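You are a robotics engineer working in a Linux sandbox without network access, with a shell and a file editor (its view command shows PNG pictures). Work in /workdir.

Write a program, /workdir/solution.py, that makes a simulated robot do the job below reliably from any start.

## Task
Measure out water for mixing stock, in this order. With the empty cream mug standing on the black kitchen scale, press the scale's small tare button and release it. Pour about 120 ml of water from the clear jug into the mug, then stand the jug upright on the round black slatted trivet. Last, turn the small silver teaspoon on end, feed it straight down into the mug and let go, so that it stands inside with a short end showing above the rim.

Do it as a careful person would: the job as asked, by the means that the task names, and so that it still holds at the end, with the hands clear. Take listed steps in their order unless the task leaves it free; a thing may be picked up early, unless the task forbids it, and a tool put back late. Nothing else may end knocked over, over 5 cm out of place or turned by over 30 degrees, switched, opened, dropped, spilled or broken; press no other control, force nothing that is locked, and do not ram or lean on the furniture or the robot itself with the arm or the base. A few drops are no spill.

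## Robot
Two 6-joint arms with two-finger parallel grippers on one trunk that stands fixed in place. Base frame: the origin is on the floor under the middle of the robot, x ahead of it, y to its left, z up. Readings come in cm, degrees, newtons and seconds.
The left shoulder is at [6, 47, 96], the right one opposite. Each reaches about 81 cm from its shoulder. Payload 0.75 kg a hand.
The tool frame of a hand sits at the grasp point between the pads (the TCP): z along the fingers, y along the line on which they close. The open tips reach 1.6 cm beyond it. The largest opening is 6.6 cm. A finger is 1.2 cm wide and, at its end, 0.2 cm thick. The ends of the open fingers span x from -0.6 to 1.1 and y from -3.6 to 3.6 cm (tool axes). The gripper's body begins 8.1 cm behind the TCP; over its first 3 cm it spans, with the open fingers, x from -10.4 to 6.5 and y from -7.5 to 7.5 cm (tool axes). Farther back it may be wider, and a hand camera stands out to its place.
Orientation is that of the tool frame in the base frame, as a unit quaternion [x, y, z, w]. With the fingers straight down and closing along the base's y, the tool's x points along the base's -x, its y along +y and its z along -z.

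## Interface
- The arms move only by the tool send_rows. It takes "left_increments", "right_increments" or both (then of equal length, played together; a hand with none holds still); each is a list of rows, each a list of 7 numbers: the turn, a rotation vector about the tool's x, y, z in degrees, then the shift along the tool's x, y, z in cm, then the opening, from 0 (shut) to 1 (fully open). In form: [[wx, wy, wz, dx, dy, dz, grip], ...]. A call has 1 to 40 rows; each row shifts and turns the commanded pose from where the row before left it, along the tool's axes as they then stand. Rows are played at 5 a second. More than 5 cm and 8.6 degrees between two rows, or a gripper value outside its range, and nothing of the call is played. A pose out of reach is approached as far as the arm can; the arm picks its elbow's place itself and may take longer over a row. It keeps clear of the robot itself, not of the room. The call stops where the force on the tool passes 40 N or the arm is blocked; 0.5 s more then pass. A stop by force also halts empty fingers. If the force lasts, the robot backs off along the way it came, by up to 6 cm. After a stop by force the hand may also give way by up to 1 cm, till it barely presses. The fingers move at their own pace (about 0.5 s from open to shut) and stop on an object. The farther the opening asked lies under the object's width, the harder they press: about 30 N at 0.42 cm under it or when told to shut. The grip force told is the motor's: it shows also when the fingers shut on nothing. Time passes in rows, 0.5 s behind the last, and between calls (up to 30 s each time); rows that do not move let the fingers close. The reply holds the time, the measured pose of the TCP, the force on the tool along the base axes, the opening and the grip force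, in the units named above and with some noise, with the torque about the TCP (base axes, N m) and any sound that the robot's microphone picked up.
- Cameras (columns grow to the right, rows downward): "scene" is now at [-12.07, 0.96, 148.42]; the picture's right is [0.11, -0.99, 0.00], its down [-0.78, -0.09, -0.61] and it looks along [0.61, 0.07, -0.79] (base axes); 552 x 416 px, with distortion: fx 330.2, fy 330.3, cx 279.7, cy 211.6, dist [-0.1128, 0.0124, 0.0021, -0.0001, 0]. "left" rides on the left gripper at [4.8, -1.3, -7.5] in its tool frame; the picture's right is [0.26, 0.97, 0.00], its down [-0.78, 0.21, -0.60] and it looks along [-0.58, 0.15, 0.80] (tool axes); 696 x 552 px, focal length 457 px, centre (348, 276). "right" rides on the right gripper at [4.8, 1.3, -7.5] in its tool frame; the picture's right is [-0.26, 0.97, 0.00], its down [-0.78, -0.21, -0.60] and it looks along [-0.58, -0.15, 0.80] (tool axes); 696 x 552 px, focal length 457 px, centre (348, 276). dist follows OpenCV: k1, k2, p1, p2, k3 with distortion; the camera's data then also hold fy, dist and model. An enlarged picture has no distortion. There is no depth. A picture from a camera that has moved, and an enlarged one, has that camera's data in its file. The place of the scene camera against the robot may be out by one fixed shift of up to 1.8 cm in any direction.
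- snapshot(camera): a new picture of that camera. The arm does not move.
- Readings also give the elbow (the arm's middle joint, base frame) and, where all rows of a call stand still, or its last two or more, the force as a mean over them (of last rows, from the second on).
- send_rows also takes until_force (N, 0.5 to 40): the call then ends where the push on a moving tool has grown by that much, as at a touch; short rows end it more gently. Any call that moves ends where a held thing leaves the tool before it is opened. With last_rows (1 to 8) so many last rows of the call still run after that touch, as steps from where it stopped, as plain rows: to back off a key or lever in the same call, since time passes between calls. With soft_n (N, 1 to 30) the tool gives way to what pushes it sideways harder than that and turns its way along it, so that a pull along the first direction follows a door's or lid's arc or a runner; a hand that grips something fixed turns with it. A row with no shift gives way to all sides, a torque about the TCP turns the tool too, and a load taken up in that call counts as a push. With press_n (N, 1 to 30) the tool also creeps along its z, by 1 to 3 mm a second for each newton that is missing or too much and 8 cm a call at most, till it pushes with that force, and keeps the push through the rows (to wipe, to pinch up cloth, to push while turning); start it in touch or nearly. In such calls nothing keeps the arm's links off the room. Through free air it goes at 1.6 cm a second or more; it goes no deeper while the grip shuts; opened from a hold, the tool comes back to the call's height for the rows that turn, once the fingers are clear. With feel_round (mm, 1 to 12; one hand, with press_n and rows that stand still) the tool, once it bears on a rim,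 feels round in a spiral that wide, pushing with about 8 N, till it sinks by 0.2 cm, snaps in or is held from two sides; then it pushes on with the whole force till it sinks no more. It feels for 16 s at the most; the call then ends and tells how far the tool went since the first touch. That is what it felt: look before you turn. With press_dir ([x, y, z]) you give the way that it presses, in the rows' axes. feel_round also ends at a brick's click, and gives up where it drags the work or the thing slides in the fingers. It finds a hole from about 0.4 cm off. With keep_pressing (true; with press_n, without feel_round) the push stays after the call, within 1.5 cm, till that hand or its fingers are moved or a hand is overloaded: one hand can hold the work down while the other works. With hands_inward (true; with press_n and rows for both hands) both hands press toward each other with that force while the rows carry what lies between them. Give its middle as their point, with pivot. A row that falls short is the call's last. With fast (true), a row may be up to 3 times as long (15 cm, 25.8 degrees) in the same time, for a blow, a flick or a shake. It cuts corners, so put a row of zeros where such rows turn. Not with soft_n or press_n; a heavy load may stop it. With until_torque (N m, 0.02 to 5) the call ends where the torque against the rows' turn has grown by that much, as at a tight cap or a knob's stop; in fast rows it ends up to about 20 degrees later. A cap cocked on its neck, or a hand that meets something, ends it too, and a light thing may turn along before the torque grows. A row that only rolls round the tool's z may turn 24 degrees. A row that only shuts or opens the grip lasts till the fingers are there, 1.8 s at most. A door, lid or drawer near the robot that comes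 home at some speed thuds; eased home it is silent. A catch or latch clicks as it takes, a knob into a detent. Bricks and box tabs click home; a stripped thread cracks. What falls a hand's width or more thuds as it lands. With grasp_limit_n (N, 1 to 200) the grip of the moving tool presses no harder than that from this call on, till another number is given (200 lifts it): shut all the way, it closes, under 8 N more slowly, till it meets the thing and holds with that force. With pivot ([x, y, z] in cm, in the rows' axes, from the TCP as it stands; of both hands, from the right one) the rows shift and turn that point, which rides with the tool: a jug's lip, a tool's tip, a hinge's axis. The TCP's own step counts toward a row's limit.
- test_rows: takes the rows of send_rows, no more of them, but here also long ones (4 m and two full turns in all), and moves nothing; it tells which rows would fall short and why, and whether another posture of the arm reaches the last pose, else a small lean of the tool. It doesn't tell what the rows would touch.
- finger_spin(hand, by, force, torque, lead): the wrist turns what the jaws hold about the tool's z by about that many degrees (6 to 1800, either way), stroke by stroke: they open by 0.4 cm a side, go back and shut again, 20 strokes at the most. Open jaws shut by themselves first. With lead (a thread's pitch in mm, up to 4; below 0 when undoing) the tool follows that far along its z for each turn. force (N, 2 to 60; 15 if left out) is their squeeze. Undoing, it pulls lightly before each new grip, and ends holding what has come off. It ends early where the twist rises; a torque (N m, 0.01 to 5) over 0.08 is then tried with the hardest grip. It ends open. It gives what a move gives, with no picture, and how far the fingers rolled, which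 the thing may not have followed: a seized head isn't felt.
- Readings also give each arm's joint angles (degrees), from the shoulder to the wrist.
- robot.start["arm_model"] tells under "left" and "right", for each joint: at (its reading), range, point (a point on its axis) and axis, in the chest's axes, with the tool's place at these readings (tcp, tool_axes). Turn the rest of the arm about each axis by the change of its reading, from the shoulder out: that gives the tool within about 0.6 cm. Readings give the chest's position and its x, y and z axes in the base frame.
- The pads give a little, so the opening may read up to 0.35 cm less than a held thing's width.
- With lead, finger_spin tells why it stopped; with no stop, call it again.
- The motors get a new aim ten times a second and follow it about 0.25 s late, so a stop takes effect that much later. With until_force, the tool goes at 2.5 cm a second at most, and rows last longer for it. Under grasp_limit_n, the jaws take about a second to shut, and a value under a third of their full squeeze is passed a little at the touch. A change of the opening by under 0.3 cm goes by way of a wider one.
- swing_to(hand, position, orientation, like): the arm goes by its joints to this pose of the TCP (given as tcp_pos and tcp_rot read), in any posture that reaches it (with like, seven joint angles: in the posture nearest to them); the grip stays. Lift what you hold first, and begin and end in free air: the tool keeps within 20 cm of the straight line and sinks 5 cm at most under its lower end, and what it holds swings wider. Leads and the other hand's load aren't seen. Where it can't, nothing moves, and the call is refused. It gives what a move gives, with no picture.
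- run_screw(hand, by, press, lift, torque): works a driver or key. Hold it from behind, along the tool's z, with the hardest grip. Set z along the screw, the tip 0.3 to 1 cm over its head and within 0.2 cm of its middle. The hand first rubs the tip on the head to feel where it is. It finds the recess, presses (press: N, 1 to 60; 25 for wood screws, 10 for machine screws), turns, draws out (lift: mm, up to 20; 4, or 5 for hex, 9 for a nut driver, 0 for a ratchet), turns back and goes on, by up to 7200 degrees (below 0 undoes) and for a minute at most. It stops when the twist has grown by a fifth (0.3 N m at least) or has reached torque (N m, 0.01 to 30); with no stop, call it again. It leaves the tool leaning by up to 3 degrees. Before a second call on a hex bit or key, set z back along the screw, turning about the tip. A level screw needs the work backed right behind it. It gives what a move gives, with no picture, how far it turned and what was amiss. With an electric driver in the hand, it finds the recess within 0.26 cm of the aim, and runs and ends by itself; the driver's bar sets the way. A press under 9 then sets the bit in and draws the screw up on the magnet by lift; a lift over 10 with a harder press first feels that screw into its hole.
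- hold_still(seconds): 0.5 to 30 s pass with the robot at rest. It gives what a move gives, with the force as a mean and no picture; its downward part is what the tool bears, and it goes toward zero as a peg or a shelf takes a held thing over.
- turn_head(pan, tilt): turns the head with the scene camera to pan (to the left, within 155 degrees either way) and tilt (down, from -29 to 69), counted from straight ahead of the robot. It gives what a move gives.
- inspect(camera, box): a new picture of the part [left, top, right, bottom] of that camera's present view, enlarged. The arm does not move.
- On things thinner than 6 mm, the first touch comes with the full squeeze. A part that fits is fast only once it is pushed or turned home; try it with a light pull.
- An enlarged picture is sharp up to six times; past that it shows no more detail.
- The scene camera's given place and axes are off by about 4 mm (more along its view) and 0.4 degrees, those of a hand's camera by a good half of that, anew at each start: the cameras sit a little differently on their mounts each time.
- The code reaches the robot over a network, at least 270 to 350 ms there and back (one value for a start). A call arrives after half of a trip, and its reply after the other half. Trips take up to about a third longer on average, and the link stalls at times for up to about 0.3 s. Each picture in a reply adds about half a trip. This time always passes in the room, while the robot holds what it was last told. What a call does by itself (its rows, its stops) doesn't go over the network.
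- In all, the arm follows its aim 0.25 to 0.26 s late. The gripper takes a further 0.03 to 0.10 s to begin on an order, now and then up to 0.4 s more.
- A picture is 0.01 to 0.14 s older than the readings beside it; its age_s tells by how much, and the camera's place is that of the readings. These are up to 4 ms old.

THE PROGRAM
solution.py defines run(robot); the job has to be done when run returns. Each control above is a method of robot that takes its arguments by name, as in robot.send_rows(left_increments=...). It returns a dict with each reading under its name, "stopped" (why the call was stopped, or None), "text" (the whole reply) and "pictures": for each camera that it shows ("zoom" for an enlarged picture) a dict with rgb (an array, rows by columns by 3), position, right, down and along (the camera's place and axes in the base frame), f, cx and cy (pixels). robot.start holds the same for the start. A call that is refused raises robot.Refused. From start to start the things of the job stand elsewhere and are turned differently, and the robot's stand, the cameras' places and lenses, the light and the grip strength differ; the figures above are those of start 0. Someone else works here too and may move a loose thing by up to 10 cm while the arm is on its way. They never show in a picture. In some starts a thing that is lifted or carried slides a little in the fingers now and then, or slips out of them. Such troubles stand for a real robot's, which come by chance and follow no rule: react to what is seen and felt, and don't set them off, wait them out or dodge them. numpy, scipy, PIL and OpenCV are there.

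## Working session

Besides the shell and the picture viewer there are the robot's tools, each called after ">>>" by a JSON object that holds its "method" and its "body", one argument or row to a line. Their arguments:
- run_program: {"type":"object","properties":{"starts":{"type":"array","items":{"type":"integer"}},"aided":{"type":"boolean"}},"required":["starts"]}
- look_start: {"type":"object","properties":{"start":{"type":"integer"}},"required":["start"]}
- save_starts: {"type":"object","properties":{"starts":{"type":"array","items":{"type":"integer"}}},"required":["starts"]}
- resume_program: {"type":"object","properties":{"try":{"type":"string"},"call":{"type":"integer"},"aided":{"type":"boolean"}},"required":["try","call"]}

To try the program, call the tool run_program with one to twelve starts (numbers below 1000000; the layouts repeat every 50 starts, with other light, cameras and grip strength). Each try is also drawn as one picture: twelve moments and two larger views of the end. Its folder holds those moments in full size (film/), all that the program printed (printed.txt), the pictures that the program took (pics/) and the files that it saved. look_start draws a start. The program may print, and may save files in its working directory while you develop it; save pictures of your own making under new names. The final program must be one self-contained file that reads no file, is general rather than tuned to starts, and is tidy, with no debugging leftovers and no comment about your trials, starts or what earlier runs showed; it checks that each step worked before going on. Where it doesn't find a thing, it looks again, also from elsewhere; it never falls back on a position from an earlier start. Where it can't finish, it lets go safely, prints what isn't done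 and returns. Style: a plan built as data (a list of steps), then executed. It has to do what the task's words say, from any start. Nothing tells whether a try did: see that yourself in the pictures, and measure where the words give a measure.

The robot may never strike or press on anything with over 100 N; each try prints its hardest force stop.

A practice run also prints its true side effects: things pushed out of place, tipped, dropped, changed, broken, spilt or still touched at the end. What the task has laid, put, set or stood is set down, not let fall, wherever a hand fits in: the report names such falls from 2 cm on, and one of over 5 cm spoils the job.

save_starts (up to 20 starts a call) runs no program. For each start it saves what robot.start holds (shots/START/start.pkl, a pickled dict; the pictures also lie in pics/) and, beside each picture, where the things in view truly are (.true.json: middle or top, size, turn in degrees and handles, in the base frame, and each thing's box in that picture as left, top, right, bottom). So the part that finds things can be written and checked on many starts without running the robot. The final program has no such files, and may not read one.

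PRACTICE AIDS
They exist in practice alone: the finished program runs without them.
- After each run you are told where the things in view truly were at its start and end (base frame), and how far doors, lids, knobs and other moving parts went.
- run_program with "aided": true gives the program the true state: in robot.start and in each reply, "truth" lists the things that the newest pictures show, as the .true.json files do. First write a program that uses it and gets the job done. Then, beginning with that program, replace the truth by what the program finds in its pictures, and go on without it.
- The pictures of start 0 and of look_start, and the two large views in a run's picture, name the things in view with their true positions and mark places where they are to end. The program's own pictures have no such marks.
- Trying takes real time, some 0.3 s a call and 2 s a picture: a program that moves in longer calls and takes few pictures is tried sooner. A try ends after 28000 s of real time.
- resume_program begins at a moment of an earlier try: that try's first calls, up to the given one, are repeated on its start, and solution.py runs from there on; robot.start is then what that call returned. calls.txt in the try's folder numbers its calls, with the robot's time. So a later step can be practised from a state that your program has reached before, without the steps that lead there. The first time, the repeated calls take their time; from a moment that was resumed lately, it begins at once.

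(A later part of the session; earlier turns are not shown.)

```bash
cd /workdir; cat src/30_shapes.py src/40_arm.py src/50_cell.py
```

```text
# ---------------------------------------------------------------- shapes of the things
# An outline takes the eye's place in the thing's own frame and gives points and tangents of its edges.

TABLE = 85.0
JUG_RIM, JUG_FOOT, JUG_HEIGHT, JUG_SPOUT = 6.0, 5.0, 14.5, 1.15
JUG_LIP = np.array([-JUG_RIM - JUG_SPOUT, 0, JUG_HEIGHT])
JUG_HANDLE = np.array([[6.2, 13.45, 0.5, 1.0], [7.0, 13.45, 0.5, 1.0], [7.8, 13.45, 0.5, 1.0], [8.6, 13.3, 0.52, 1.05],
                       [9.3, 12.8, 0.55, 1.1], [9.65, 12.0, 0.55, 1.1], [9.7, 11.0, 0.55, 1.1],
                       [9.55, 8.0, 0.55, 1.1], [9.4, 5.0, 0.5, 1.0], [9.3, 3.0, 0.45, 0.85]])
MUG_RADIUS, MUG_BORE, MUG_HEIGHT, MUG_FLOOR = 3.9, 3.45, 9.5, 0.7
MUG_HANDLE = np.array([[4.2, 7.8, 0.45, 0.65], [5.2, 8.2, 0.45, 0.65], [6.0, 7.9, 0.45, 0.65], [6.8, 7.1, 0.45, 0.65],
                       [7.15, 5.8, 0.45, 0.65], [6.95, 4.5, 0.45, 0.65], [6.3, 3.3, 0.45, 0.65],
                       [5.3, 2.3, 0.45, 0.65], [4.2, 1.8, 0.45, 0.65]])
SCALE_HEIGHT, SCALE_LENGTH, SCALE_WIDTH = 1.8, 22.0, 17.0
MUG_ON_SCALE = shift(1.8, 0, SCALE_HEIGHT)
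DISPLAY = shift(-8.6, 0, SCALE_HEIGHT + 0.05)
DISPLAY_HEIGHT, DISPLAY_WIDTH = 2.4, 6.0
BUTTON = shift(-8.6, -5.5, SCALE_HEIGHT + 0.3)
BUTTON_RADIUS = 0.85
TRIVET_RADIUS, TRIVET_HEIGHT = 9.0, 1.8
SPOON_TIP = np.array([7.0, 0, 1.1])
SPOON_BOWL, SPOON_BOWL_SIZE = np.array([4.7, 0, 1.15]), np.array([2.25, 1.45, 1.0])
SPOON_SHAPE = np.array([[-7.0, 0.1, 0.2], [-6.8, 0.38, 0.2], [-6.2, 0.46, 0.2], [-5.0, 0.44, 0.27], [-3.0, 0.36, 0.55],
                        [-1.0, 0.28, 0.9], [1.0, 0.21, 1.2], [2.35, 0.2, 1.3], [2.6, 0.55, 1.25], [3.0, 1.0, 1.2],
                        [3.6, 1.33, 1.18], [4.4, 1.45, 1.15], [5.3, 1.33, 1.12], [6.2, 0.98, 1.1], [6.8, 0.5, 1.1],
                        [7.0, 0.1, 1.1]])


def curve(points, spacing):
    """Evenly spaced rows along a chain of rows whose first three columns are a place, with its tangents."""
    points = np.asarray(points, float)
    run = np.concatenate([[0], np.cumsum(np.linalg.norm(np.diff(points[:, :3], axis=0), axis=1))])
    stops = np.linspace(0, run[-1], max(int(run[-1] / spacing), 1) + 1)
    even = np.column_stack([np.interp(stops, run, column) for column in points.T])
    return (even[1:] + even[:-1]) / 2, unit(np.diff(even[:, :3], axis=0))


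def ring(radius, height, angles):
    angles = np.radians(angles)
    return np.column_stack([radius * np.cos(angles), radius * np.sin(angles), height + 0 * angles])


def joined(*curves):
    return tuple(np.vstack(parts) for parts in zip(*curves))


FULL_TURN = np.arange(0, 361, 5.0)


def cone_edges(eye, foot, top, height, spacing):
    """The two flanks and the near side of the foot of an upright cone."""
    facing = np.degrees(np.arctan2(eye[1], eye[0]))
    half = np.degrees(np.arccos(np.clip((foot + (top - foot) * eye[2] / height) / np.hypot(*eye[:2]), -0.9, 0.98)))
    flanks = [curve(np.vstack([ring(foot, 0.3, [angle]), ring(top, height, [angle])]), spacing)
              for angle in (facing - half, facing + half)]
    return joined(*flanks, curve(ring(foot, 0.25, facing + np.linspace(-half, half, 24)), spacing))


def jug_body_outline(eye):
    return joined(curve(ring(JUG_RIM - 0.05, JUG_HEIGHT, FULL_TURN), 0.6),
                  cone_edges(eye, JUG_FOOT, JUG_RIM - 0.05, JUG_HEIGHT - 0.7, 0.6))


def handle_edges(eye, handle):
    """Both edges of a handle; each row of it holds a reach, a height, half the thickness and half the width."""
    out, up, thick, wide = handle.T
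    spine, tangents = curve(np.column_stack([out, 0 * out, up, thick, wide]), 0.4)
    across = np.cross(tangents, [0, 1, 0]) * spine[:, 3:4]
    sideways = np.array([0, 1, 0]) * spine[:, 4:5]
    outward = np.cross(tangents, eye - spine[:, :3])
    share = unit(np.column_stack([(across * outward).sum(1), (sideways * outward).sum(1)]))
    bulge = across * share[:, :1] + sideways * share[:, 1:]
    return joined((spine[:, :3] + bulge, tangents), (spine[:, :3] - bulge, tangents))


def jug_outline(eye):
    radius = JUG_RIM + JUG_SPOUT * np.exp(-((FULL_TURN - 180) / 19)**2)
    return joined(curve(ring(radius, JUG_HEIGHT - 0.05, FULL_TURN), 0.5),
                  cone_edges(eye, JUG_FOOT, JUG_RIM - 0.05, JUG_HEIGHT - 0.7, 0.5), handle_edges(eye, JUG_HANDLE))


def mug_outline(eye):
    return joined(curve(ring(MUG_RADIUS - 0.05, MUG_HEIGHT - 0.1, FULL_TURN), 0.5),
                  curve(ring(MUG_BORE, MUG_HEIGHT - 0.1, FULL_TURN), 0.5),
                  cone_edges(eye, MUG_RADIUS - 0.1, MUG_RADIUS, MUG_HEIGHT - 0.3, 0.5))


def mug_handle_outline(eye):
    return handle_edges(eye, MUG_HANDLE)


def trivet_outline(eye):
    return joined(curve(ring(TRIVET_RADIUS - 0.05, TRIVET_HEIGHT - 0.3, FULL_TURN), 0.6))


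def rectangle(frame, length, width, corner, spacing):
    x, y = length / 2, width / 2
    sides = [[(-x, corner - y, 0), (-x, y - corner, 0)], [(x, corner - y, 0), (x, y - corner, 0)],
             [(corner - x, -y, 0), (x - corner, -y, 0)], [(corner - x, y, 0), (x - corner, y, 0)]]
    return joined(*[curve(carry(frame, side), spacing) for side in sides])


def display_outline(eye):
    return rectangle(DISPLAY, DISPLAY_HEIGHT, DISPLAY_WIDTH, 0.1, 0.25)


def scale_outline(eye):
    return joined(display_outline(eye), rectangle(shift(z=SCALE_HEIGHT - 0.3), SCALE_LENGTH, SCALE_WIDTH, 2.0, 0.7))



def button_outline(eye):
    letter = [[(0.36, -0.36, 0), (0.36, 0.36, 0)], [(0.2, 0.09, 0), (-0.4, 0.09, 0)], [(0.2, -0.09, 0), (-0.4, -0.09, 0)]]
    return joined(curve(carry(BUTTON, ring(BUTTON_RADIUS, 0, FULL_TURN)), 0.15),
                  *[curve(carry(BUTTON, stroke), 0.08) for stroke in letter])


def panel_outline(eye):
    return joined(scale_outline(eye), button_outline(eye))


def scale_and_mug_outline(eye):
    points, tangents = mug_outline(carry(inverse(MUG_ON_SCALE), eye))
    return joined(scale_outline(eye), (carry(MUG_ON_SCALE, points), tangents))


def spoon_outline(eye):
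    """Both sides of handle and bowl, and the bowl's belly where it shows beyond the rim."""
    towards = unit((eye - SPOON_BOWL) / SPOON_BOWL_SIZE)
    across = unit(np.cross(towards, [0, 0, 1]))
    below = np.cross(towards, across)
    belly = ring(1, 0, np.arange(10, 171, 10.0))[:, :2] @ [across, below] * SPOON_BOWL_SIZE + SPOON_BOWL
    return joined(curve(SPOON_SHAPE, 0.3), curve(SPOON_SHAPE * [1, -1, 1], 0.3), curve(belly, 0.4))
# ---------------------------------------------------------------- arms

SHOULDERS = {"left": np.array([6.0, 47.0, 96.0]), "right": np.array([6.0, -47.0, 96.0])}
JOINT_SIGNS = {"left": np.array([-1, 1, 1, -1, 1, -1]), "right": np.ones(6)}
JOINT_LOW = np.array([-175.0, -104.0, 2.0, -175.0, 0.0, -175.0])
JOINT_HIGH = np.array([175.0, 70.0, 178.0, 175.0, 126.0, 175.0])
UPPER_ARM, FOREARM, HAND, ELBOW_OFFSET = 30.59, 30.0, 20.0, 11.25
FULL_OPENING = 6.6
FINGERTIP = 1.6
FINGERS_DOWN = turn_y(180)
TRAVEL_HEIGHT = TABLE + 18.5


def arm_frames(side, joints):
    """The frames of elbow and tool at these joint angles."""
    base, shoulder, elbow, roll, pitch, spin = joints
    upper = shift(*SHOULDERS[side]) @ turn_z(base) @ turn_y(shoulder + ELBOW_OFFSET) @ shift(z=UPPER_ARM)
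    lower = upper @ turn_y(elbow - ELBOW_OFFSET)
    return lower, lower @ shift(z=FOREARM) @ turn_z(roll) @ turn_y(pitch) @ turn_z(spin) @ shift(z=HAND)


def joints_for(side, tool, near=None):
    """Joint angles for a tool frame, counted on from those near; the elbow is stretched if it is too far."""
    wrist = carry(tool, [0, 0, -HAND]) - SHOULDERS[side]
    span = np.clip(np.linalg.norm(wrist), 1.0, UPPER_ARM + FOREARM)
    base = np.degrees(np.arctan2(wrist[1], wrist[0]))
    slope = np.degrees(np.arctan2(np.hypot(wrist[0], wrist[1]), wrist[2]))
    upper = slope - np.degrees(np.arccos(min(1, (UPPER_ARM**2 + span**2 - FOREARM**2) / (2 * UPPER_ARM * span))))
    lower = slope + np.degrees(np.arccos(min(1, (FOREARM**2 + span**2 - UPPER_ARM**2) / (2 * FOREARM * span))))
    rest = (turn_z(base) @ turn_y(lower)).T[:3, :3] @ tool[:3, :3]
    wrist_angles = np.degrees([np.arctan2(rest[1, 2], rest[0, 2]), np.arccos(np.clip(rest[2, 2], -1, 1)),
                               np.arctan2(rest[2, 1], -rest[2, 0])])
    joints = np.array([base, upper - ELBOW_OFFSET, lower - upper + ELBOW_OFFSET, *wrist_angles])
    return joints if near is None else near + wrap(joints - near)


def joint_room(side, way, joints=None):
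    """The least room, in degrees, to a joint's limit, a straight wrist or a stretched elbow on a way."""
    room = np.inf
    for tool in way:
        joints = joints_for(side, tool, joints)
        room = min(room, (joints - JOINT_LOW).min(), (JOINT_HIGH - joints).min(),
                   joints[4] - 8, (joints[2] - ELBOW_OFFSET - 8) / 2)
    return float(room)


def box(xs, ys, zs):
    return np.array([(x, y, z) for x in xs for y in ys for z in zs], float)


def finger_hulls(opening):
    """The corners of both fingers, in tool axes."""
    finger = np.vstack([box((-0.6, 0.8), (0, 0.2), (FINGERTIP,)), box((-3.0, 2.6), (0.3, 2.9), (-5.2,))])
    return [(finger + [0, opening / 2, 0]) * [1, side, 1] for side in (1, -1)]


def hand_hulls(opening):
    """The corners of the fingers, their rail, the two cameras and the wrist, in tool axes."""
    return finger_hulls(opening) + [box((-3.0, 3.0), (-7.5, 7.5), (-8.1, -11.0)),
                                    box((-3.0, 2.6), (-2.9 - opening / 2, 2.9 + opening / 2), (-5.2, -8.1)),
                                    box((3.0, 6.5), (-2.0, 2.0), (-7.0, -10.5)),
                                    box((-10.4, -3.0), (-2.2, 2.2), (-9.0, -13.0)),
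                                    box((-3.5, 3.5), (-3.0, 3.0), (-11.0, -23.0))]


def hand_points(opening):
    """Corners of the gripper and points halfway between them, in tool axes."""
    return np.vstack([np.unique(((hull[:, None] + hull) / 2).reshape(-1, 3), axis=0) for hull in hand_hulls(opening)])


def lift_needed(points, obstacles, gap):
    """How far points must rise to keep a gap from upright cylinders, each (middle, radius, top)."""
    lift = -np.inf
    for middle, radius, top in obstacles:
        beside = np.maximum(np.linalg.norm(points[:, :2] - middle[:2], axis=1) - radius, 0)
        near = beside < gap
        lift = (top + np.sqrt(gap**2 - beside[near]**2) - points[near, 2]).max(initial=lift)
    return float(lift)


def clearance(points, obstacles):
    """The least distance from points to the obstacles."""
    return min(np.hypot(np.maximum(np.linalg.norm(points[:, :2] - middle[:2], axis=1) - radius, 0),
                        np.maximum(points[:, 2] - top, 0)).min() for middle, radius, top in obstacles)


def level(top):
    """An obstacle that fills the room up to that height."""
    return np.zeros(3), np.inf, top


def hopping(way, points, obstacles, gap):
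    """The way, raised smoothly wherever points that ride on it would come too near an obstacle."""
    lifts = np.array([max(lift_needed(carry(frame, points), obstacles, gap), 0) for frame in way])
    index = np.arange(len(way))
    lifts = (lifts - 1.2 * np.abs(index[:, None] - index)).max(1)
    return [shift(z=lift) @ frame for lift, frame in zip(lifts, way)]


class Arm:
    """One arm. Moves are counted from the measured pose, so the arm's lag never makes it overshoot."""

    def __init__(self, cell, side):
        self.cell, self.side = cell, side
        self.opening = self.width

    def reading(self, name):
        return self.cell.readings[f"{self.side}_{name}"]

    @property
    def tool(self):
        frame = shift(*self.reading("tcp_pos"))
        frame[:3, :3] = Rotation.from_quat(self.reading("tcp_rot")).as_matrix()
        return frame

    @property
    def joints(self):
        return np.delete(self.reading("joint angles"), 2) * JOINT_SIGNS[self.side]

    @property
    def width(self):
        return self.reading("width")

    def hulls(self):
        elbow, tool = arm_frames(self.side, self.joints)[0], self.tool
        limb = box((-3.5, 3.5), (-3.5, 3.5), (-3.5, 3.5))
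        ends = [SHOULDERS[self.side], place(elbow), carry(tool, [0, 0, -HAND])]
        links = [np.vstack([limb + first, limb + second]) for first, second in zip(ends, ends[1:])]
        return [carry(tool, hull) for hull in hand_hulls(self.width)] + links

    def play(self, way, **options):
        """Sends one row for each frame of the way; tells why the robot stopped, or None."""
        rows, last = [], self.tool
        grip = float(np.clip(self.opening / FULL_OPENING, 0, 1))
        for frame in way:
            rows.append([*map(float, turn_between(last, frame)), *map(float, place(inverse(last) @ frame)), grip])
            last = frame
        for first in range(0, len(rows), 40):
            rows_now = {f"{self.side}_increments": rows[first:first + 40]}
            stopped = self.cell.call("send_rows", **rows_now, **options)["stopped"]
            if stopped:
                return stopped
        return None

    def route(self, goals, step, swing):
        way = [self.tool]
        for goal in goals:
            way += between(way[-1], goal, step, swing)
        return way[1:]

    def move(self, *goals, step=2.5, swing=6.0):
        """Goes straight through the goals in free air."""
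        stopped = self.play(self.route(goals, step, swing))
        if stopped:
            raise Trouble(f"the {self.side} arm was stopped: {stopped}")

    def settle(self, goal, within=0.2, tries=3, step=1.0, swing=3.0):
        """Goes to the goal and makes up for what the soft joints fall short by."""
        for _ in range(tries):
            if distance(self.tool, goal) < within and np.linalg.norm(turn_between(self.tool, goal)) < 4 * within:
                return
            self.move(goal, step=step, swing=swing)

    def travel(self, goal, load=None):
        """Goes to the goal joint by joint, high above the worktop, and then straight down to it."""
        points = hand_points(FULL_OPENING) if load is None else np.vstack([hand_points(self.width), load])
        start, end = (self.joints, joints_for(self.side, goal))
        count = int(np.abs(end - start).max() / 7) + 1
        way = [arm_frames(self.side, start + (end - start) * k / count)[1] for k in range(count + 1)]
        self.move(*hopping(way, points, [level(TRAVEL_HEIGHT)], 1.0), goal, step=3.0, swing=8.0)

    def touch_down(self, newtons):
        """Creeps straight down, by 2 cm or so, till the fingers bear on something with that force."""
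        stopped = self.play([self.tool] * 20, press_n=newtons, press_dir=(-self.tool[2, :3]).tolist())
        if stopped:
            raise Trouble(f"the {self.side} arm was stopped: {stopped}")

    def stand_by(self):
        """Backs off along the fingers and a little upwards, and goes to wait beside the scene."""
        rest = shift(28, np.sign(SHOULDERS[self.side][1]) * 45, 117) @ FINGERS_DOWN
        if lift_needed(carry(self.tool, hand_points(self.width)), [level(TRAVEL_HEIGHT)], 1.0) > 0:
            self.move(shift(z=2.5) @ self.tool @ shift(z=-9), step=1.5)
        if distance(self.tool, rest) > 4:
            self.travel(rest)

    def grip(self, opening):
        self.opening = opening
        self.play([self.tool] * 3)

# ---------------------------------------------------------------- the robot and its cameras

HEAD_POSES = [(0, 52), (14, 47), (-14, 57)]


class Cell:
    """The robot with its newest readings, its arms and its cameras."""

    def __init__(self, robot):
        self.robot, self.readings = robot, robot.start
        self.left, self.right = Arm(self, "left"), Arm(self, "right")
        self.eye_too_high = 0.0
        self.wide = None

    def call(self, name, **arguments):
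        try:
            reply = getattr(self.robot, name)(**arguments)
        except self.robot.Refused as refusal:
            raise Trouble(f"{name} was refused: {refusal}") from refusal
        if "left_tcp_pos" in reply:
            self.readings = reply
        return reply

    def scene_view(self, picture):
        view = View(picture, self.left.hulls() + self.right.hulls())
        view.eye = view.eye - [0, 0, self.eye_too_high]
        return view

    def overview(self, pan, tilt):
        self.call("turn_head", pan=pan, tilt=tilt)
        self.wide = self.scene_view(self.call("snapshot", camera="scene")["pictures"]["scene"])

    def zoom(self, point, radius):
        """An enlarged picture from the scene camera of what lies within the radius of the point."""
        reach = min(radius * self.wide.pixels_per_cm(point), self.wide.size[1] / 2 - 2) * np.array([4 / 3, 1])
        middle = np.clip(self.wide.project(point), reach, self.wide.size - reach)
        corners = [int(value) for value in (*(middle - reach), *(middle + reach))]
        return self.scene_view(self.call("inspect", camera="scene", box=corners)["pictures"]["zoom"])

    def hand_view(self, arm):
        picture = self.call("snapshot", camera=arm.side)["pictures"][arm.side]
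        return View(picture, [carry(arm.tool, hull) for hull in finger_hulls(arm.width)])
```

```bash
cd /workdir; cat src/60_find.py
```

```text
# ---------------------------------------------------------------- finding the things

SPOON_AREA = np.array([38.0, 24.0, TABLE + 0.8])
GLYPH_WIDTH = 27
GLYPHS = {
    "0": "158851 495584 781077 870078 870069 870078 781077 495495 168961",
    "1": "047700 688800 517800 007800 007810 007810 007810 337833 788888",
    "2": "168861 695596 550088 000396 003882 038720 387100 795444 888888",
    "3": "168861 685586 440087 002485 007861 002387 440068 784488 278872",
    "4": "001771 005881 028681 065581 371581 752582 888888 111582 000471",
    "5": "578884 683332 671100 686761 785685 110178 320078 783585 278861",
    "6": "048861 396586 781021 874651 886696 881079 781069 495387 168972",
    "7": "788888 455488 000393 001870 004930 018700 039500 059300 058200",
    "8": "268861 683485 871186 484583 288871 771286 860078 782387 279972",
    "9": "167750 684584 870187 870178 685588 167678 121187 684594 278850",
    "g": "278667 693398 870078 870078 781188 398788 033278 483386 158851",
}


def read_glyph(ink):
    if ink.shape[0] < 12:
        return "-"
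    cells = cv2.resize(ink, (6, 9), interpolation=cv2.INTER_AREA).ravel()
    likeness, name = max((np.corrcoef(cells, [int(c) for c in shades.replace(" ", "")])[0, 1], name)
                         for name, shades in GLYPHS.items())
    return name if likeness > 0.8 else "?"


def read_display(view, scale):
    """The grams that the scale shows, or None where the display is hidden or unreadable."""
    grey = view.flattened(scale @ DISPLAY @ turn_z(180), DISPLAY_HEIGHT - 0.2, DISPLAY_WIDTH - 0.3, 0.04)[0].mean(2)
    paper = cv2.morphologyEx(grey, cv2.MORPH_CLOSE, np.ones((21, 21))) + 1
    if paper.min() < 0.5 * np.median(paper):
        return None
    ink = 1 - grey / paper
    ink = np.clip(ink / np.percentile(ink, 97), 0, 1)
    blobs = cv2.connectedComponentsWithStats((ink > 0.5).astype(np.uint8))[2][1:]
    words = [ink[y:y + h, x:x + w] for x, y, w, h, area in sorted(map(tuple, blobs)) if area > 40]
    text = "".join(read_glyph(glyph) for word in words
                   for glyph in np.array_split(word, max(round(word.shape[1] / GLYPH_WIDTH), 1), axis=1))
    return int(text[:-1]) if re.fullmatch(r"-?\d+g", text) else None


def peaks(scores, spots, count=5):
    """The indices of the highest scores whose spots lie well apart."""
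    found = []
    for _ in range(count):
        found.append(int(np.argmax(scores)))
        scores = np.where(np.linalg.norm(spots - spots[found[-1]], axis=1) < 5, -np.inf, scores)
    return found


def outline_guesses(view, outline, yaws=None):
    """Places on the worktop where an outline matches; without yaws the thing is round."""
    spots = np.array(list(product(np.arange(16.0, 80), np.arange(-50.0, 40), [TABLE])))
    spots = spots[np.argsort(np.linalg.norm(spots - spots.mean(0), axis=1))]
    if yaws is None:
        angles = np.degrees(np.arctan2(spots[:, 1] - view.eye[1], spots[:, 0] - view.eye[0]))
    else:
        spots, angles = np.repeat(spots, len(yaws), axis=0), np.tile(yaws, len(spots))
    frames = displaced(np.eye(4), np.zeros(3), np.column_stack([np.outer(angles, [0, 0, 1]), spots]))
    return frames[peaks(scan(view, outline, frames, 2, thin=2), spots)]


def spoon_guesses(view, grain=0.25):
    """Places where something of the spoon's shape stands out from bare worktop around it."""
    picture, points = view.flattened(shift(*SPOON_AREA), 56, 80, grain)
    ground = cv2.medianBlur(picture.astype(np.uint8), 29).astype(np.float32)
    odd = np.minimum(4 * np.linalg.norm(picture - ground, axis=2) / (np.linalg.norm(ground, axis=2) + 60), 1)
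    grey = picture.mean(2)
    bare = (1 - odd) * np.clip(3.5 * grey / (np.percentile(grey, 75) + 1) - 1.5, 0, 1)
    rows, columns = np.mgrid[-9:9.01:grain, -9:9.01:grain]
    yaws, scores = np.arange(0, 360, 7.5), []
    for yaw in np.radians(yaws):
        along, aside = rows * np.cos(yaw) + columns * np.sin(yaw), columns * np.cos(yaw) - rows * np.sin(yaw)
        gap = np.abs(aside) - np.interp(along, *SPOON_SHAPE.T[:2]) + np.maximum(np.abs(along) - SPOON_TIP[0], 0)
        parts = [(odd, (gap < 0.15) & (along < 2)), (odd, (gap < 0.15) & (along >= 2)), (bare, abs(gap - 1.6) < 0.6)]
        handle, bowl, around = (cv2.filter2D(image, -1, part / part.sum()) for image, part in parts)
        scores.append((handle * bowl * around**2).ravel())
    spots, scores = points.reshape(-1, 3), np.array(scores)
    return [shift(*spots[k, :2], TABLE) @ turn_z(yaws[scores[:, k].argmax()]) for k in peaks(scores.max(0), spots, 7)]


def best_turn(view, outline, frame):
    """The frame turned about its axis so that the outline matches best, and that match."""
    turned = [frame @ turn_z(yaw) for yaw in range(0, 360, 3)]
    return max(((frame, scan(view, outline, frame[None], 2)[0]) for frame in turned), key=lambda fit: fit[1])


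def fit_jug(view, guess):
    """Fits the round body first and then looks for the side that the handle is on."""
    body = locate(view, jug_body_outline, guess, (0, 0, 0, 1.2, 1.2, 0))[0]
    return locate(view, jug_outline, best_turn(view, jug_outline, body)[0], (0, 0, 2, 0.4, 0.4, 0))


def fit_mug(view, guess):
    """Fits the round body; where the handle is hidden, it stays on the side that the guess has it on."""
    body, match = locate(view, mug_outline, guess, (0, 0, 0, 1.5, 1.5, 0))
    turned, handle_match = best_turn(view, mug_handle_outline, body)
    return turned if handle_match > 0.45 else body, match


def fitter(outline, *spread):
    return lambda view, guess: locate(view, outline, guess, spread)


Thing = namedtuple("Thing", "name middle radius guesses fit least_match")
SCALE = Thing("scale", 3, 13, lambda cell: outline_guesses(cell.wide, scale_and_mug_outline, [0, -8, 8, -16, 16]),
              fitter(panel_outline, 0, 0, 4, 1.2, 1.2, 1.5), 0.5)
MUG = Thing("mug", 5, 10, None, fit_mug, 0.33)
JUG = Thing("jug", 7, 14, lambda cell: outline_guesses(cell.wide, jug_body_outline), fit_jug, 0.35)
TRIVET = Thing("trivet", 1, 12, lambda cell: outline_guesses(cell.wide, trivet_outline),
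               fitter(trivet_outline, 0, 0, 0, 1.5, 1.5, 0), 0.4)
SPOON = Thing("teaspoon", 1, 9, lambda cell: spoon_guesses(cell.zoom(SPOON_AREA, 32)),
              fitter(spoon_outline, 0, 0, 5, 1, 1, 0), 0.48)


def confirm(cell, thing, guess):
    """The thing's frame, if an enlarged picture shows it near the guess."""
    frame, match = thing.fit(cell.zoom(place(guess) + [0, 0, thing.middle], thing.radius), guess)
    return frame if match > thing.least_match else None


def find(cell, thing, *likely):
    """Looks at the likely places first, then all over the worktop and with the head turned other ways."""
    def guesses():
        yield from (guess for guess in likely if guess is not None)
        for pose in HEAD_POSES:
            cell.overview(*pose)
            yield from thing.guesses(cell)

    for guess in guesses():
        frame = confirm(cell, thing, guess)
        if frame is not None:
            return frame
    raise Trouble(f"the {thing.name} was not found")


def sight(cell, arm, outline, guess, point, least_match, doubt=1.0):
    """A thing's frame as the hand's camera sees it, which makes up for the error in the hand's readings."""
    spread = doubt * np.array([2.5, 2.5, 3.5, 1.3, 1.3, 0.8])
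    frame, match = locate(cell.hand_view(arm), outline, guess, spread, carry(guess, point))
    if match < least_match:
        raise Trouble("the hand's camera does not show the thing where it was")
    return frame
```

```bash
cd /workdir; cat src/70_job.py | head -420
```

```text
# ---------------------------------------------------------------- the job

WATER = 120
JUG_BAR, JUG_CORNER = np.array([9.65, 0, 9.0]), np.array([8.7, 0, 12.8])
JUG_GRIP = shift(*JUG_BAR) @ turn_z(90) @ turn_y(-72) @ FINGERS_DOWN @ shift(z=0.9)
JUG_SKIN = np.vstack([curve([JUG_LIP, (-6.2, 0, 12.5), (-5.8, 0, 11), (-JUG_FOOT, 0, 0)], 0.5)[0],
                      *[ring(JUG_FOOT + height / JUG_HEIGHT, height, FULL_TURN[::3]) for height in range(0, 15, 2)]])
SPOON_PINCH = np.array([-5.1, 0, 0])
SPOON_AXIS = np.array([SPOON_TIP[0], 0, 0.7])
EMPTY = 0.08


def rating(side, way, obstacles, opening):
    """How comfortable a way of the tool is: the less of joint room and clearance, up to a limit."""
    points = hand_points(opening)
    return min(joint_room(side, way), 6 * min(clearance(carry(tool, points), obstacles) for tool in way), 22)


def facing(frame, yaw):
    """An upright frame at the same place with that heading."""
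    return shift(*place(frame)) @ turn_z(yaw)


def around(frame, point, yaw):
    """The frame turned about the vertical through a point."""
    return shift(*point) @ turn_z(yaw) @ shift(*-point) @ frame


class Job:
    """Where the things are, and the steps that work on them."""

    def __init__(self, robot):
        self.cell = Cell(robot)
        self.left, self.right = self.cell.left, self.cell.right
        self.scale = self.mug = self.jug = self.trivet = self.spoon = None
        self.jug_in_hand = self.spoon_in_hand = None
        self.poured = None

    # ------------------------------------------------------------ looking

    def mug_room(self):
        parts = [(0, MUG_RADIUS, MUG_HEIGHT), (5.0, 1.4, 8.6), (6.4, 1.4, 7.9)]
        return [(carry(self.mug, [reach, 0, 0]), radius, place(self.mug)[2] + top) for reach, radius, top in parts]

    def jug_room(self):
        top = place(self.jug)[2] + JUG_HEIGHT
        return [(place(self.jug), JUG_RIM + 1, top), (carry(self.jug, [8, 0, 0]), 2.5, top)]

    def low_room(self):
        ends = [(carry(self.scale, [x, 0, 0]), 10.0, TABLE + SCALE_HEIGHT) for x in (-4, 4)]
        return [*ends, (place(self.trivet), TRIVET_RADIUS, TABLE + TRIVET_HEIGHT), level(TABLE)]

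    def find_scale(self):
        """Finds the scale and the mug. The scale's known size tells the scene camera's true height."""
        scale = find(self.cell, SCALE, self.scale)
        error = place(scale)[2] - TABLE
        self.cell.eye_too_high += error
        self.scale = shift(z=-error) @ scale
        self.mug = self.scale @ MUG_ON_SCALE
        self.find_mug()

    def find_mug(self):
        mug = confirm(self.cell, MUG, self.mug)
        if mug is None:
            raise Trouble("the mug is not seen on the scale")
        self.mug = mug

    def weigh(self):
        display = place(self.scale @ DISPLAY)
        for _ in range(3):
            view = self.cell.zoom(display, 5)
            grams = read_display(view, self.scale)
            if grams is None:
                grams = read_display(view, locate(view, display_outline, self.scale, (0, 0, 2, 1, 1, 0.5), display)[0])
            if grams is not None:
                return grams
        raise Trouble("the scale's display cannot be read")

    def survey(self):
        self.clear_hands()
        self.find_scale()
        self.jug = find(self.cell, JUG, self.jug)
        self.trivet = find(self.cell, TRIVET, self.trivet)

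    def clear_hands(self):
        """Takes the empty hands out of the way, open."""
        for arm, load in ((self.left, self.spoon_in_hand), (self.right, self.jug_in_hand)):
            if load is None:
                if arm.opening < 3:
                    arm.grip(3.5)
                arm.stand_by()

    # ------------------------------------------------------------ the tare button

    def tare(self):
        def comfort(choice):
            arm, press = choice
            way = [self.scale @ press @ shift(z=-back) for back in (16, 0)]
            return rating(arm.side, way, self.mug_room() + self.jug_room(), 0)

        presses = [BUTTON @ turn_z(yaw) @ turn_y(-22) @ FINGERS_DOWN @ shift(-0.45, 0, -FINGERTIP)
                   for yaw in (0, -15, 15)]
        arm, press = max(product((self.left, self.right), presses), key=comfort)
        arm.opening = 0
        arm.travel(self.scale @ press @ shift(z=-7))
        scale = self.scale
        for back, doubt in ((7, 1.0), (2.8, 0.4)):
            arm.settle(scale @ press @ shift(z=-back))
            scale = sight(self.cell, arm, panel_outline, scale, place(BUTTON), 0.38, doubt)
        arm.settle(shift(z=1.0) @ scale @ press, within=0.15)
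        arm.touch_down(5)
        arm.stand_by()
        self.find_scale()
        grams = self.weigh()
        if abs(grams) > 1:
            raise Trouble(f"the scale shows {grams} g after the press")

    # ------------------------------------------------------------ the jug

    def grip_rating(self, jug):
        grip = jug @ JUG_GRIP
        way = [grip @ shift(z=-12), grip, shift(z=6) @ grip]
        return rating("right", way, self.mug_room(), 3)

    def turn_jug(self):
        """Turns the jug where it stands, by the top of its handle, till the hand can take the handle from the side."""
        if self.jug_in_hand is not None:
            return
        self.jug = find(self.cell, JUG, self.jug)
        best = max(range(-105, -84, 5), key=lambda yaw: self.grip_rating(facing(self.jug, yaw)))
        for _ in range(3):
            if -120 < heading(self.jug) < -70 and self.grip_rating(self.jug) > self.grip_rating(facing(self.jug, best)) / 2:
                return
            self.swing_handle(best)
            self.jug = find(self.cell, JUG, self.jug)
        raise Trouble("the jug's handle does not come round")

    def swing_handle(self, yaw):
        def comfort(choice):
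            flip, pinch, sweep = choice
            way = [self.jug @ turn_z(angle) @ pinch for angle in np.linspace(0, sweep, 14)]
            way = [shift(z=8) @ way[0], *way]
            return min(rating("right", way, self.mug_room(), 4), 12) - abs(sweep) / 90 - 3 * (flip == 0)

        arm, short = self.right, wrap(yaw - heading(self.jug))
        choices = [(flip, shift(*JUG_CORNER) @ turn_z(flip) @ FINGERS_DOWN, sweep)
                   for flip in (180, 0) for sweep in (short, short - 360 * np.sign(short))]
        _, pinch, sweep = max(choices, key=comfort)
        arm.opening = FULL_OPENING
        arm.travel(shift(z=7) @ self.jug @ pinch)
        jug = self.jug
        for height, doubt in ((7, 1.0), (3.5, 0.4)):
            arm.settle(shift(z=height) @ jug @ pinch)
            jug = sight(self.cell, arm, jug_outline, jug, JUG_CORNER, 0.33, doubt)
        arm.opening = 4.5
        arm.settle(jug @ pinch)
        arm.grip(0)
        if not 1.2 < arm.width < 3:
            raise Trouble("the fingers missed the top of the jug's handle")
        start = shift(z=0.5) @ arm.tool
        axis = carry(jug, [0, 0, JUG_CORNER[2]])
        arm.move(*[around(start, axis, angle) for angle in np.linspace(0, sweep, int(abs(sweep) / 4) + 2)])
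        arm.grip(4.5)
        arm.stand_by()

    def lift_jug(self):
        if self.jug_in_hand is not None:
            return
        arm, jug = self.right, self.jug
        arm.opening = FULL_OPENING
        arm.travel(jug @ shift(-1.5) @ JUG_GRIP @ shift(z=-13))
        for inward, back, doubt in ((1.5, 13, 1.0), (0, 7.5, 0.5)):
            arm.settle(jug @ shift(-inward) @ JUG_GRIP @ shift(z=-back))
            jug = sight(self.cell, arm, jug_outline, jug, JUG_BAR, 0.3, doubt)
        arm.opening = 3.2
        arm.settle(jug @ JUG_GRIP @ shift(z=-4.5))
        arm.settle(jug @ JUG_GRIP)
        arm.grip(0)
        if not 0.3 < arm.width < 1.5:
            raise Trouble("the fingers missed the jug's handle")
        self.jug_in_hand = inverse(arm.tool) @ self.jug
        self.carry_jug(shift(z=4) @ self.jug @ turn_y(4), step=0.5)
        self.see_jug_in_hand()

    def held_jug(self):
        if self.right.width < EMPTY:
            raise Trouble("the jug has left the hand")
        return self.right.tool @ self.jug_in_hand

    def carry_jug(self, *goals, step=1.2, swing=3.0):
        self.right.move(*[goal @ inverse(self.jug_in_hand) for goal in goals], step=step, swing=swing)

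    def see_jug_in_hand(self):
        """Measures how the jug hangs in the hand, unless the arm hides too much of it."""
        guess = self.held_jug()
        view = self.cell.zoom(carry(guess, [0, 0, JUG_HEIGHT / 2]), 14)
        fits = [locate(view, jug_outline, guess, doubt * np.array([4, 4, 4, 1, 1, 1]), carry(guess, JUG_BAR))
                for doubt in (0.6, 1.5)]
        jug, match = fits[int(fits[1][1] > fits[0][1] + 0.05)]
        if match > 0.38:
            self.jug_in_hand = inverse(self.right.tool) @ jug

    def tilted_jug(self, yaw, tilt, back=0.6, gap=2.3):
        """The tilted jug with its lip that far short of the mug's middle, as low as leaves a gap."""
        frame = facing(self.mug, yaw) @ shift(back, 0, MUG_HEIGHT + 2.5) @ turn_y(-tilt) @ shift(*-JUG_LIP)
        lift = lift_needed(carry(frame, JUG_SKIN), self.mug_room() + self.low_room(), gap)
        return shift(z=max(lift, 0)) @ frame

    def bring_jug(self, *goals):
        """Carries the jug through the goals, over whatever is in the way."""
        way = [self.held_jug()]
        for goal in goals:
            way += between(way[-1], goal, 1.2, 2.5)
        self.carry_jug(*hopping(way, JUG_SKIN, self.mug_room() + self.low_room(), 2.5)[1:], step=2.0, swing=4.0)

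    def pour(self):
        if self.poured is not None:
            return

        def stations(yaw):
            return [self.tilted_jug(yaw, tilt, back, 3.5) for tilt, back in ((0, 13), (15, 8), (28, 3), (36, 0.6))]

        def comfort(yaw):
            way = stations(yaw) + [self.tilted_jug(yaw, tilt) for tilt in (55, 68)]
            return min(joint_room("right", [jug @ JUG_GRIP for jug in way]), 15) - abs(yaw + 78) / 8

        self.find_scale()
        yaw = max(range(-100, -59, 5), key=comfort)
        self.bring_jug(*stations(yaw))
        try:
            tilt, grams = 36.0, self.weigh()
            while grams < WATER - 7:
                tilt = self.meter_water(yaw, self.start_flow(yaw, tilt, grams)) - 9
                self.carry_jug(self.tilted_jug(yaw, tilt, gap=4.0), swing=4.0)
                self.cell.call("hold_still", seconds=1.5)
                grams = self.weigh()
            self.poured = grams
        finally:
            self.carry_jug(*stations(yaw)[::-1])

    def tilt_jug(self, yaw, tilt):
        if tilt > 85:
            raise Trouble("the jug gives no more water")
        self.held_jug()
        self.carry_jug(self.tilted_jug(yaw, tilt), swing=2.0)

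    def start_flow(self, yaw, tilt, grams):
        """Tilts the jug, with its lip kept over the mug, till the scale's reading rises; gives the tilt."""
        while self.weigh() < grams + 2:
            if tilt < 50:
                self.find_mug()
                self.see_jug_in_hand()
            tilt += np.clip((55 - tilt) / 3, 0.8, 5)
            self.tilt_jug(yaw, tilt)
        return tilt

    def meter_water(self, yaw, tilt):
        """Keeps up a flow that slows as the amount nears, till it is time to stop; gives the tilt."""
        grams, gain = self.weigh(), 0
        while grams + gain <= WATER:
            before, grams = grams, self.weigh()
            gain, missing = grams - before, WATER - grams
            if gain < 1 + missing / 40:
                if missing < 3:
                    break
                tilt += np.clip(missing / 80, 0.3, 0.9)
                self.tilt_jug(yaw, tilt)
                grams = self.weigh()
        return tilt

    def set_jug_down(self, goal):
        self.carry_jug(shift(z=1.5) @ goal, step=0.6)
        self.carry_jug(shift(z=-1.0) @ goal, step=0.4)
        self.right.grip(3.2)
        self.jug, self.jug_in_hand = goal, None
        self.right.stand_by()

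    def stand_jug(self):
        def goal_at(yaw):
            return shift(z=TRIVET_HEIGHT) @ facing(self.trivet, yaw)

        def comfort(yaw):
            grip = goal_at(yaw) @ JUG_GRIP
            way = [shift(z=4) @ grip, grip, grip @ shift(z=-9)]
            return rating("right", way, self.mug_room(), 3) - abs(yaw + 95) / 20

        for _ in range(4):
            known, self.trivet = self.trivet, find(self.cell, TRIVET, self.trivet)
            goal = goal_at(max(range(-125, -79, 5), key=comfort))
            if distance(known, self.trivet) < 1.5 and distance(self.held_jug(), shift(z=3) @ goal) < 2.5:
                break
            self.bring_jug(shift(z=3) @ goal)
            self.see_jug_in_hand()
        self.set_jug_down(goal)
        self.jug, self.trivet = find(self.cell, JUG, goal), find(self.cell, TRIVET, self.trivet)
        if distance(self.jug, goal_at(0)) > TRIVET_RADIUS - JUG_FOOT:
            raise Trouble("the jug does not stand on the trivet")

    # ------------------------------------------------------------ the teaspoon

    def spoon_weighs(self):
        return self.weigh() > self.poured + 10

    def pick_spoon(self):
        def pinch_of(forward, aside, twist=0):
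            return shift(*SPOON_PINCH) @ turn([aside, forward, 0]) @ turn_z(twist) @ FINGERS_DOWN @ shift(z=-FINGERTIP)

        def comfort(choice):
            way = [shift(z=height) @ self.spoon @ pinch_of(*choice) for height in (9, 0)]
            room = rating("left", way, self.mug_room() + self.jug_room(), 3)
            return min(room, 14) - np.abs(choice) @ [0.4, 0.6, 0.3]

        if self.spoon_in_hand is not None:
            return
        arm = self.left
        self.find_scale()
        spoon = self.spoon = find(self.cell, SPOON, self.spoon)
        choice = max(product((0, 8), (0, 10, -10), (0, 10, -10, 20, -20)), key=comfort)
        pinch = pinch_of(*choice)
        arm.opening = 4.5
        arm.travel(shift(z=8) @ spoon @ pinch)
        for height, doubt in ((8, 0.8), (3, 0.4)):
            arm.settle(shift(z=height) @ spoon @ pinch)
            spoon = sight(self.cell, arm, spoon_outline, spoon, SPOON_PINCH, 0.48, doubt)
        arm.opening = 2.8
        arm.settle(shift(z=1.2) @ spoon @ pinch)
        arm.touch_down(4)
        arm.grip(0)
        arm.move(shift(z=5) @ arm.tool, step=0.7)
        if not EMPTY < arm.width < 1.2:
            raise Trouble("the fingers missed the teaspoon")
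        self.spoon_in_hand = inverse(pinch_of(*choice[:2]))

    def see_spoon_in_hand(self, doubt):
        """Measures how the spoon lies in the hand, whichever way it has rolled between the fingers."""
        if self.left.width < EMPTY:
            raise Trouble("the teaspoon has left the hand")
        guess = self.left.tool @ self.spoon_in_hand
        view, fits = self.cell.zoom(place(guess), 10), []
        for angle in (0, 180) if self.left.width > 0.5 else (90, -90):
            roll = shift(*SPOON_AXIS) @ turn_x(angle) @ shift(*-SPOON_AXIS)
            spread = doubt * np.array([4, 4, 4, 1.2, 1.2, 0.6])
            spoon, match = locate(view, spoon_outline, guess @ roll, spread, carry(guess, SPOON_PINCH))
            fits.append((match, spoon @ inverse(roll)))
        match, spoon = max(fits, key=lambda fit: fit[0])
        if match < 0.35:
            raise Trouble("the teaspoon is not seen in the hand")
        self.spoon_in_hand = inverse(self.left.tool) @ spoon

    def feed_spoon(self):
        def tool_at(yaw, height):
            """The hand with the spoon on end over the mug, its tip that high above the mug's foot."""
            spoon = facing(self.mug, yaw) @ shift(0.5, 0, height) @ turn_y(90) @ shift(*-SPOON_AXIS)
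            return spoon @ inverse(self.spoon_in_hand)

        def comfort(yaw):
            way = [tool_at(yaw, MUG_HEIGHT + 3), tool_at(yaw, MUG_FLOOR), tool_at(yaw, MUG_FLOOR) @ shift(z=-6)]
            return rating("left", way, self.jug_room(), 3) - abs(yaw - 95) / 10

        def lower_to(height):
            arm.move(tool_at(yaw, height), step=0.7)
            return self.spoon_weighs()

        arm = self.left
        yaw = max(range(70, 126, 5), key=comfort)
        arm.travel(tool_at(yaw, MUG_HEIGHT + 3.5), carry(self.spoon_in_hand, SPOON_SHAPE))
        for doubt in (1.0, 0.5, 0.5, 0.5):
            arm.settle(tool_at(yaw, MUG_HEIGHT + 3))
            self.find_mug()
            self.see_spoon_in_hand(doubt)
            if distance(arm.tool, tool_at(yaw, MUG_HEIGHT + 3)) < 0.6:
                break
        if any(lower_to(MUG_HEIGHT - depth) for depth in (0, 1.5, 4)):
            raise Trouble("the teaspoon meets the mug's rim")
        if not any(lower_to(MUG_FLOOR + height) for height in np.arange(1.6, -2.1, -0.4)):
            raise Trouble("the teaspoon does not reach the bottom of the mug")
        arm.grip(3.0)
        self.spoon = self.spoon_in_hand = None
        arm.move(shift(z=3) @ arm.tool, step=1.0)
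        arm.stand_by()
        if not self.spoon_weighs():
            raise Trouble("the scale does not bear the teaspoon")

    # ------------------------------------------------------------ after trouble

    def recover(self):
        """Takes the empty hands out of the way."""
        if self.right.width < EMPTY:
            self.jug_in_hand = None
        if self.left.width < EMPTY:
            self.spoon_in_hand = None
        self.clear_hands()

    def put_jug_back(self):
        if self.jug_in_hand is not None:
            self.bring_jug(shift(z=3) @ self.jug)
            self.see_jug_in_hand()
            self.set_jug_down(self.jug)

    def put_spoon_back(self):
        if self.spoon_in_hand is not None:
            tool = self.spoon @ inverse(self.spoon_in_hand)
            self.left.travel(shift(z=2) @ tool, carry(self.spoon_in_hand, SPOON_SHAPE))
            self.left.touch_down(4)
            self.spoon_in_hand = None
```

```bash
cd /workdir; cat src/70_job.py | tail -n +421; cat src/80_plan.py; cat dev/tail.py; cat dev/sum.sh; cat dev/ed.py
```

```text
# ---------------------------------------------------------------- the plan

Step = namedtuple("Step", "title action back")  # after trouble, the plan goes back by that many steps
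PLAN = [
    Step("find the things", Job.survey, 0),
    Step("tare the scale", Job.tare, 1),
    Step("turn the jug's handle towards the hand", Job.turn_jug, 0),
    Step("lift the jug", Job.lift_jug, 1),
    Step("pour 120 ml into the mug", Job.pour, 2),
    Step("stand the jug on the trivet", Job.stand_jug, 3),
    Step("pick up the teaspoon", Job.pick_spoon, 0),
    Step("stand the teaspoon in the mug", Job.feed_spoon, 1),
]
RECOVERY = Step("clear the hands", Job.recover, 0)
LETTING_GO = [
    Step("put the jug back", Job.put_jug_back, 0),
    Step("put the teaspoon back", Job.put_spoon_back, 0),
    RECOVERY,
]
TRIES = 5


def attempt(job, step):
    try:
        step.action(job)
    except Trouble as trouble:
        print(f"Could not {step.title}: {trouble}.")
        return False
    return True


def run(robot):
    job, failures, index = Job(robot), Counter(), 0
    while index < len(PLAN):
        step = PLAN[index]
        if attempt(job, step):
            index += 1
            continue
        failures[step] += 1
        attempt(job, RECOVERY)
        if failures[step] == TRIES:
            for last in LETTING_GO:
                attempt(job, last)
            print("Not done: " + "; ".join(left.title for left in PLAN[index:]) + ".")
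            return
        index -= step.back
    print(f"Done, with {job.poured} g of water in the mug.")

# ================= development only
import pickle as _pk, time as _time, traceback as _tb
np.set_printoptions(precision=1, suppress=True, linewidth=200)
_T={}; _log=open('log.txt','w'); _fits=[]; _state={'cell':None,'n':0}
def _p(*a):
    c=_state['cell']; print(f"[{_state['n']:3d} {c.readings['time_s'] if c else 0:5.1f}]",*a,file=_log,flush=True)
def _note(r):
    for t in r.get('truth') or []:
        if 'centre' in t: _T[t['name']]=t
def _tr(n):
    t=_T.get(n)
    return '' if not t else f"{n}:{t['centre']} yaw {t.get('yaw')} tilt {t.get('tilt')} z {t.get('foot_top_z')}"
_call=Cell.call
def _c(self,name,**kw):
    _state['cell']=self
    r=_call(self,name,**kw); _note(r); _state['n']+=1
    if name=='send_rows':
        side='left' if 'left_increments' in kw else 'right'; rows=kw[side+'_increments']
        _p(f"  {side} rows {len(rows)} pos {r[side+'_tcp_pos']} F {r[side+'_ft_force']} w {r[side+'_width']} q {r[side+'_joint angles']}",r['stopped'] or '', 'SOUND '+[l for l in r['text'].split('\n') if 'sound' in l.lower()][0] if 'sound' in r['text'].lower() else '')
    return r
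Cell.call=_c
_locate=locate
def locate(view,outline,guess,spread,pivot=None):
    f,m=_locate(view,outline,guess,spread,pivot)
    pv=place(guess) if pivot is None else pivot; loc=carry(inverse(guess),pv); nm=outline.__name__[:-8]
    key={'jug':'water jug','spoon':'teaspoon','mug':'mug','trivet':'trivet','panel':'kitchen scale'}.get(nm)
    extra=''
    if nm=='jug': extra=f"ctr {carry(f,[1.65,0,7.25])}"
    if nm=='spoon': extra=f"ctr {carry(f,[0,0,0.7])}"
    if nm!='jug_body':
        _p(f"fit#{len(_fits)} {nm} m={m:.2f} at {place(f)} yaw {heading(f):.0f} lean {lean(f):.0f} moved {carry(f,loc)-pv} {turn_between(guess,f)} {extra} | {_tr(key)}")
        im=view.rgb.copy(); pts,_=outline(carry(inverse(f),view.eye))
        for u in view.project(carry(f,pts)): cv2.circle(im,(int(round(u[0]*8)),int(round(u[1]*8))),7,(255,0,0),-1,cv2.LINE_AA,3)
        cv2.imwrite(f'fit{len(_fits):03d}_{nm}.jpg',im[...,::-1])
        _fits.append(dict(nm=nm,jpg=cv2.imencode('.png',view.rgb)[1] if KEEP else None,view={k:v for k,v in view.__dict__.items() if k in('size','eye','axes','focal','centre','dist','hulls')},guess=guess,spread=spread,pivot=pivot,frame=f,match=m,T=dict(_T)))
    return f,m
KEEP=True
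_weigh=Job.weigh
def _w(self):
    g=_weigh(self); _p('weigh',g); return g
Job.weigh=_w
def _wrap(step):
    def act(job):
        _p('=== '+step.title)
        try: step.action(job)
        except Trouble as t: _p('TROUBLE',t); raise
    return step._replace(action=act)
PLAN[:]=[_wrap(s) for s in PLAN]
_run=run
def run(robot):
    _note(robot.start)
    try: _run(robot)
    except Exception: print(_tb.format_exc()[-700:])
    _pk.dump(_fits,open('fits.pkl','wb'))
#!/bin/bash
# summary of a batch of runs
for d in $(ls -d runs/$1_start* | sort -t t -k3 -n); do
  echo "## $d  $(grep -c TROUBLE $d/log.txt) troubles; weigh: $(grep weigh $d/log.txt | awk '{printf "%s ", $NF}' | awk '{for(i=NF-6;i<=NF;i++) if(i>0) printf "%s ", $i}') | $(tail -1 $d/printed.txt | cut -c1-80)"
  grep -E "TROUBLE|SOUND|stopped" $d/log.txt | cut -c1-220
done
def sub(path, old, new):
    s=open(path).read(); assert s.count(old)==1,(path,old,s.count(old)); open(path,'w').write(s.replace(old,new))
def span(path, first, last, new):
    s=open(path).read(); i=s.index(first); j=s.index(last,i) if last else len(s); open(path,'w').write(s[:i]+new+s[j:])
A='src/40_arm.py'; J='src/70_job.py'; C='src/50_cell.py'; F='src/60_find.py'; S='src/30_shapes.py'; V='src/20_view.py'; PL='src/80_plan.py'
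```

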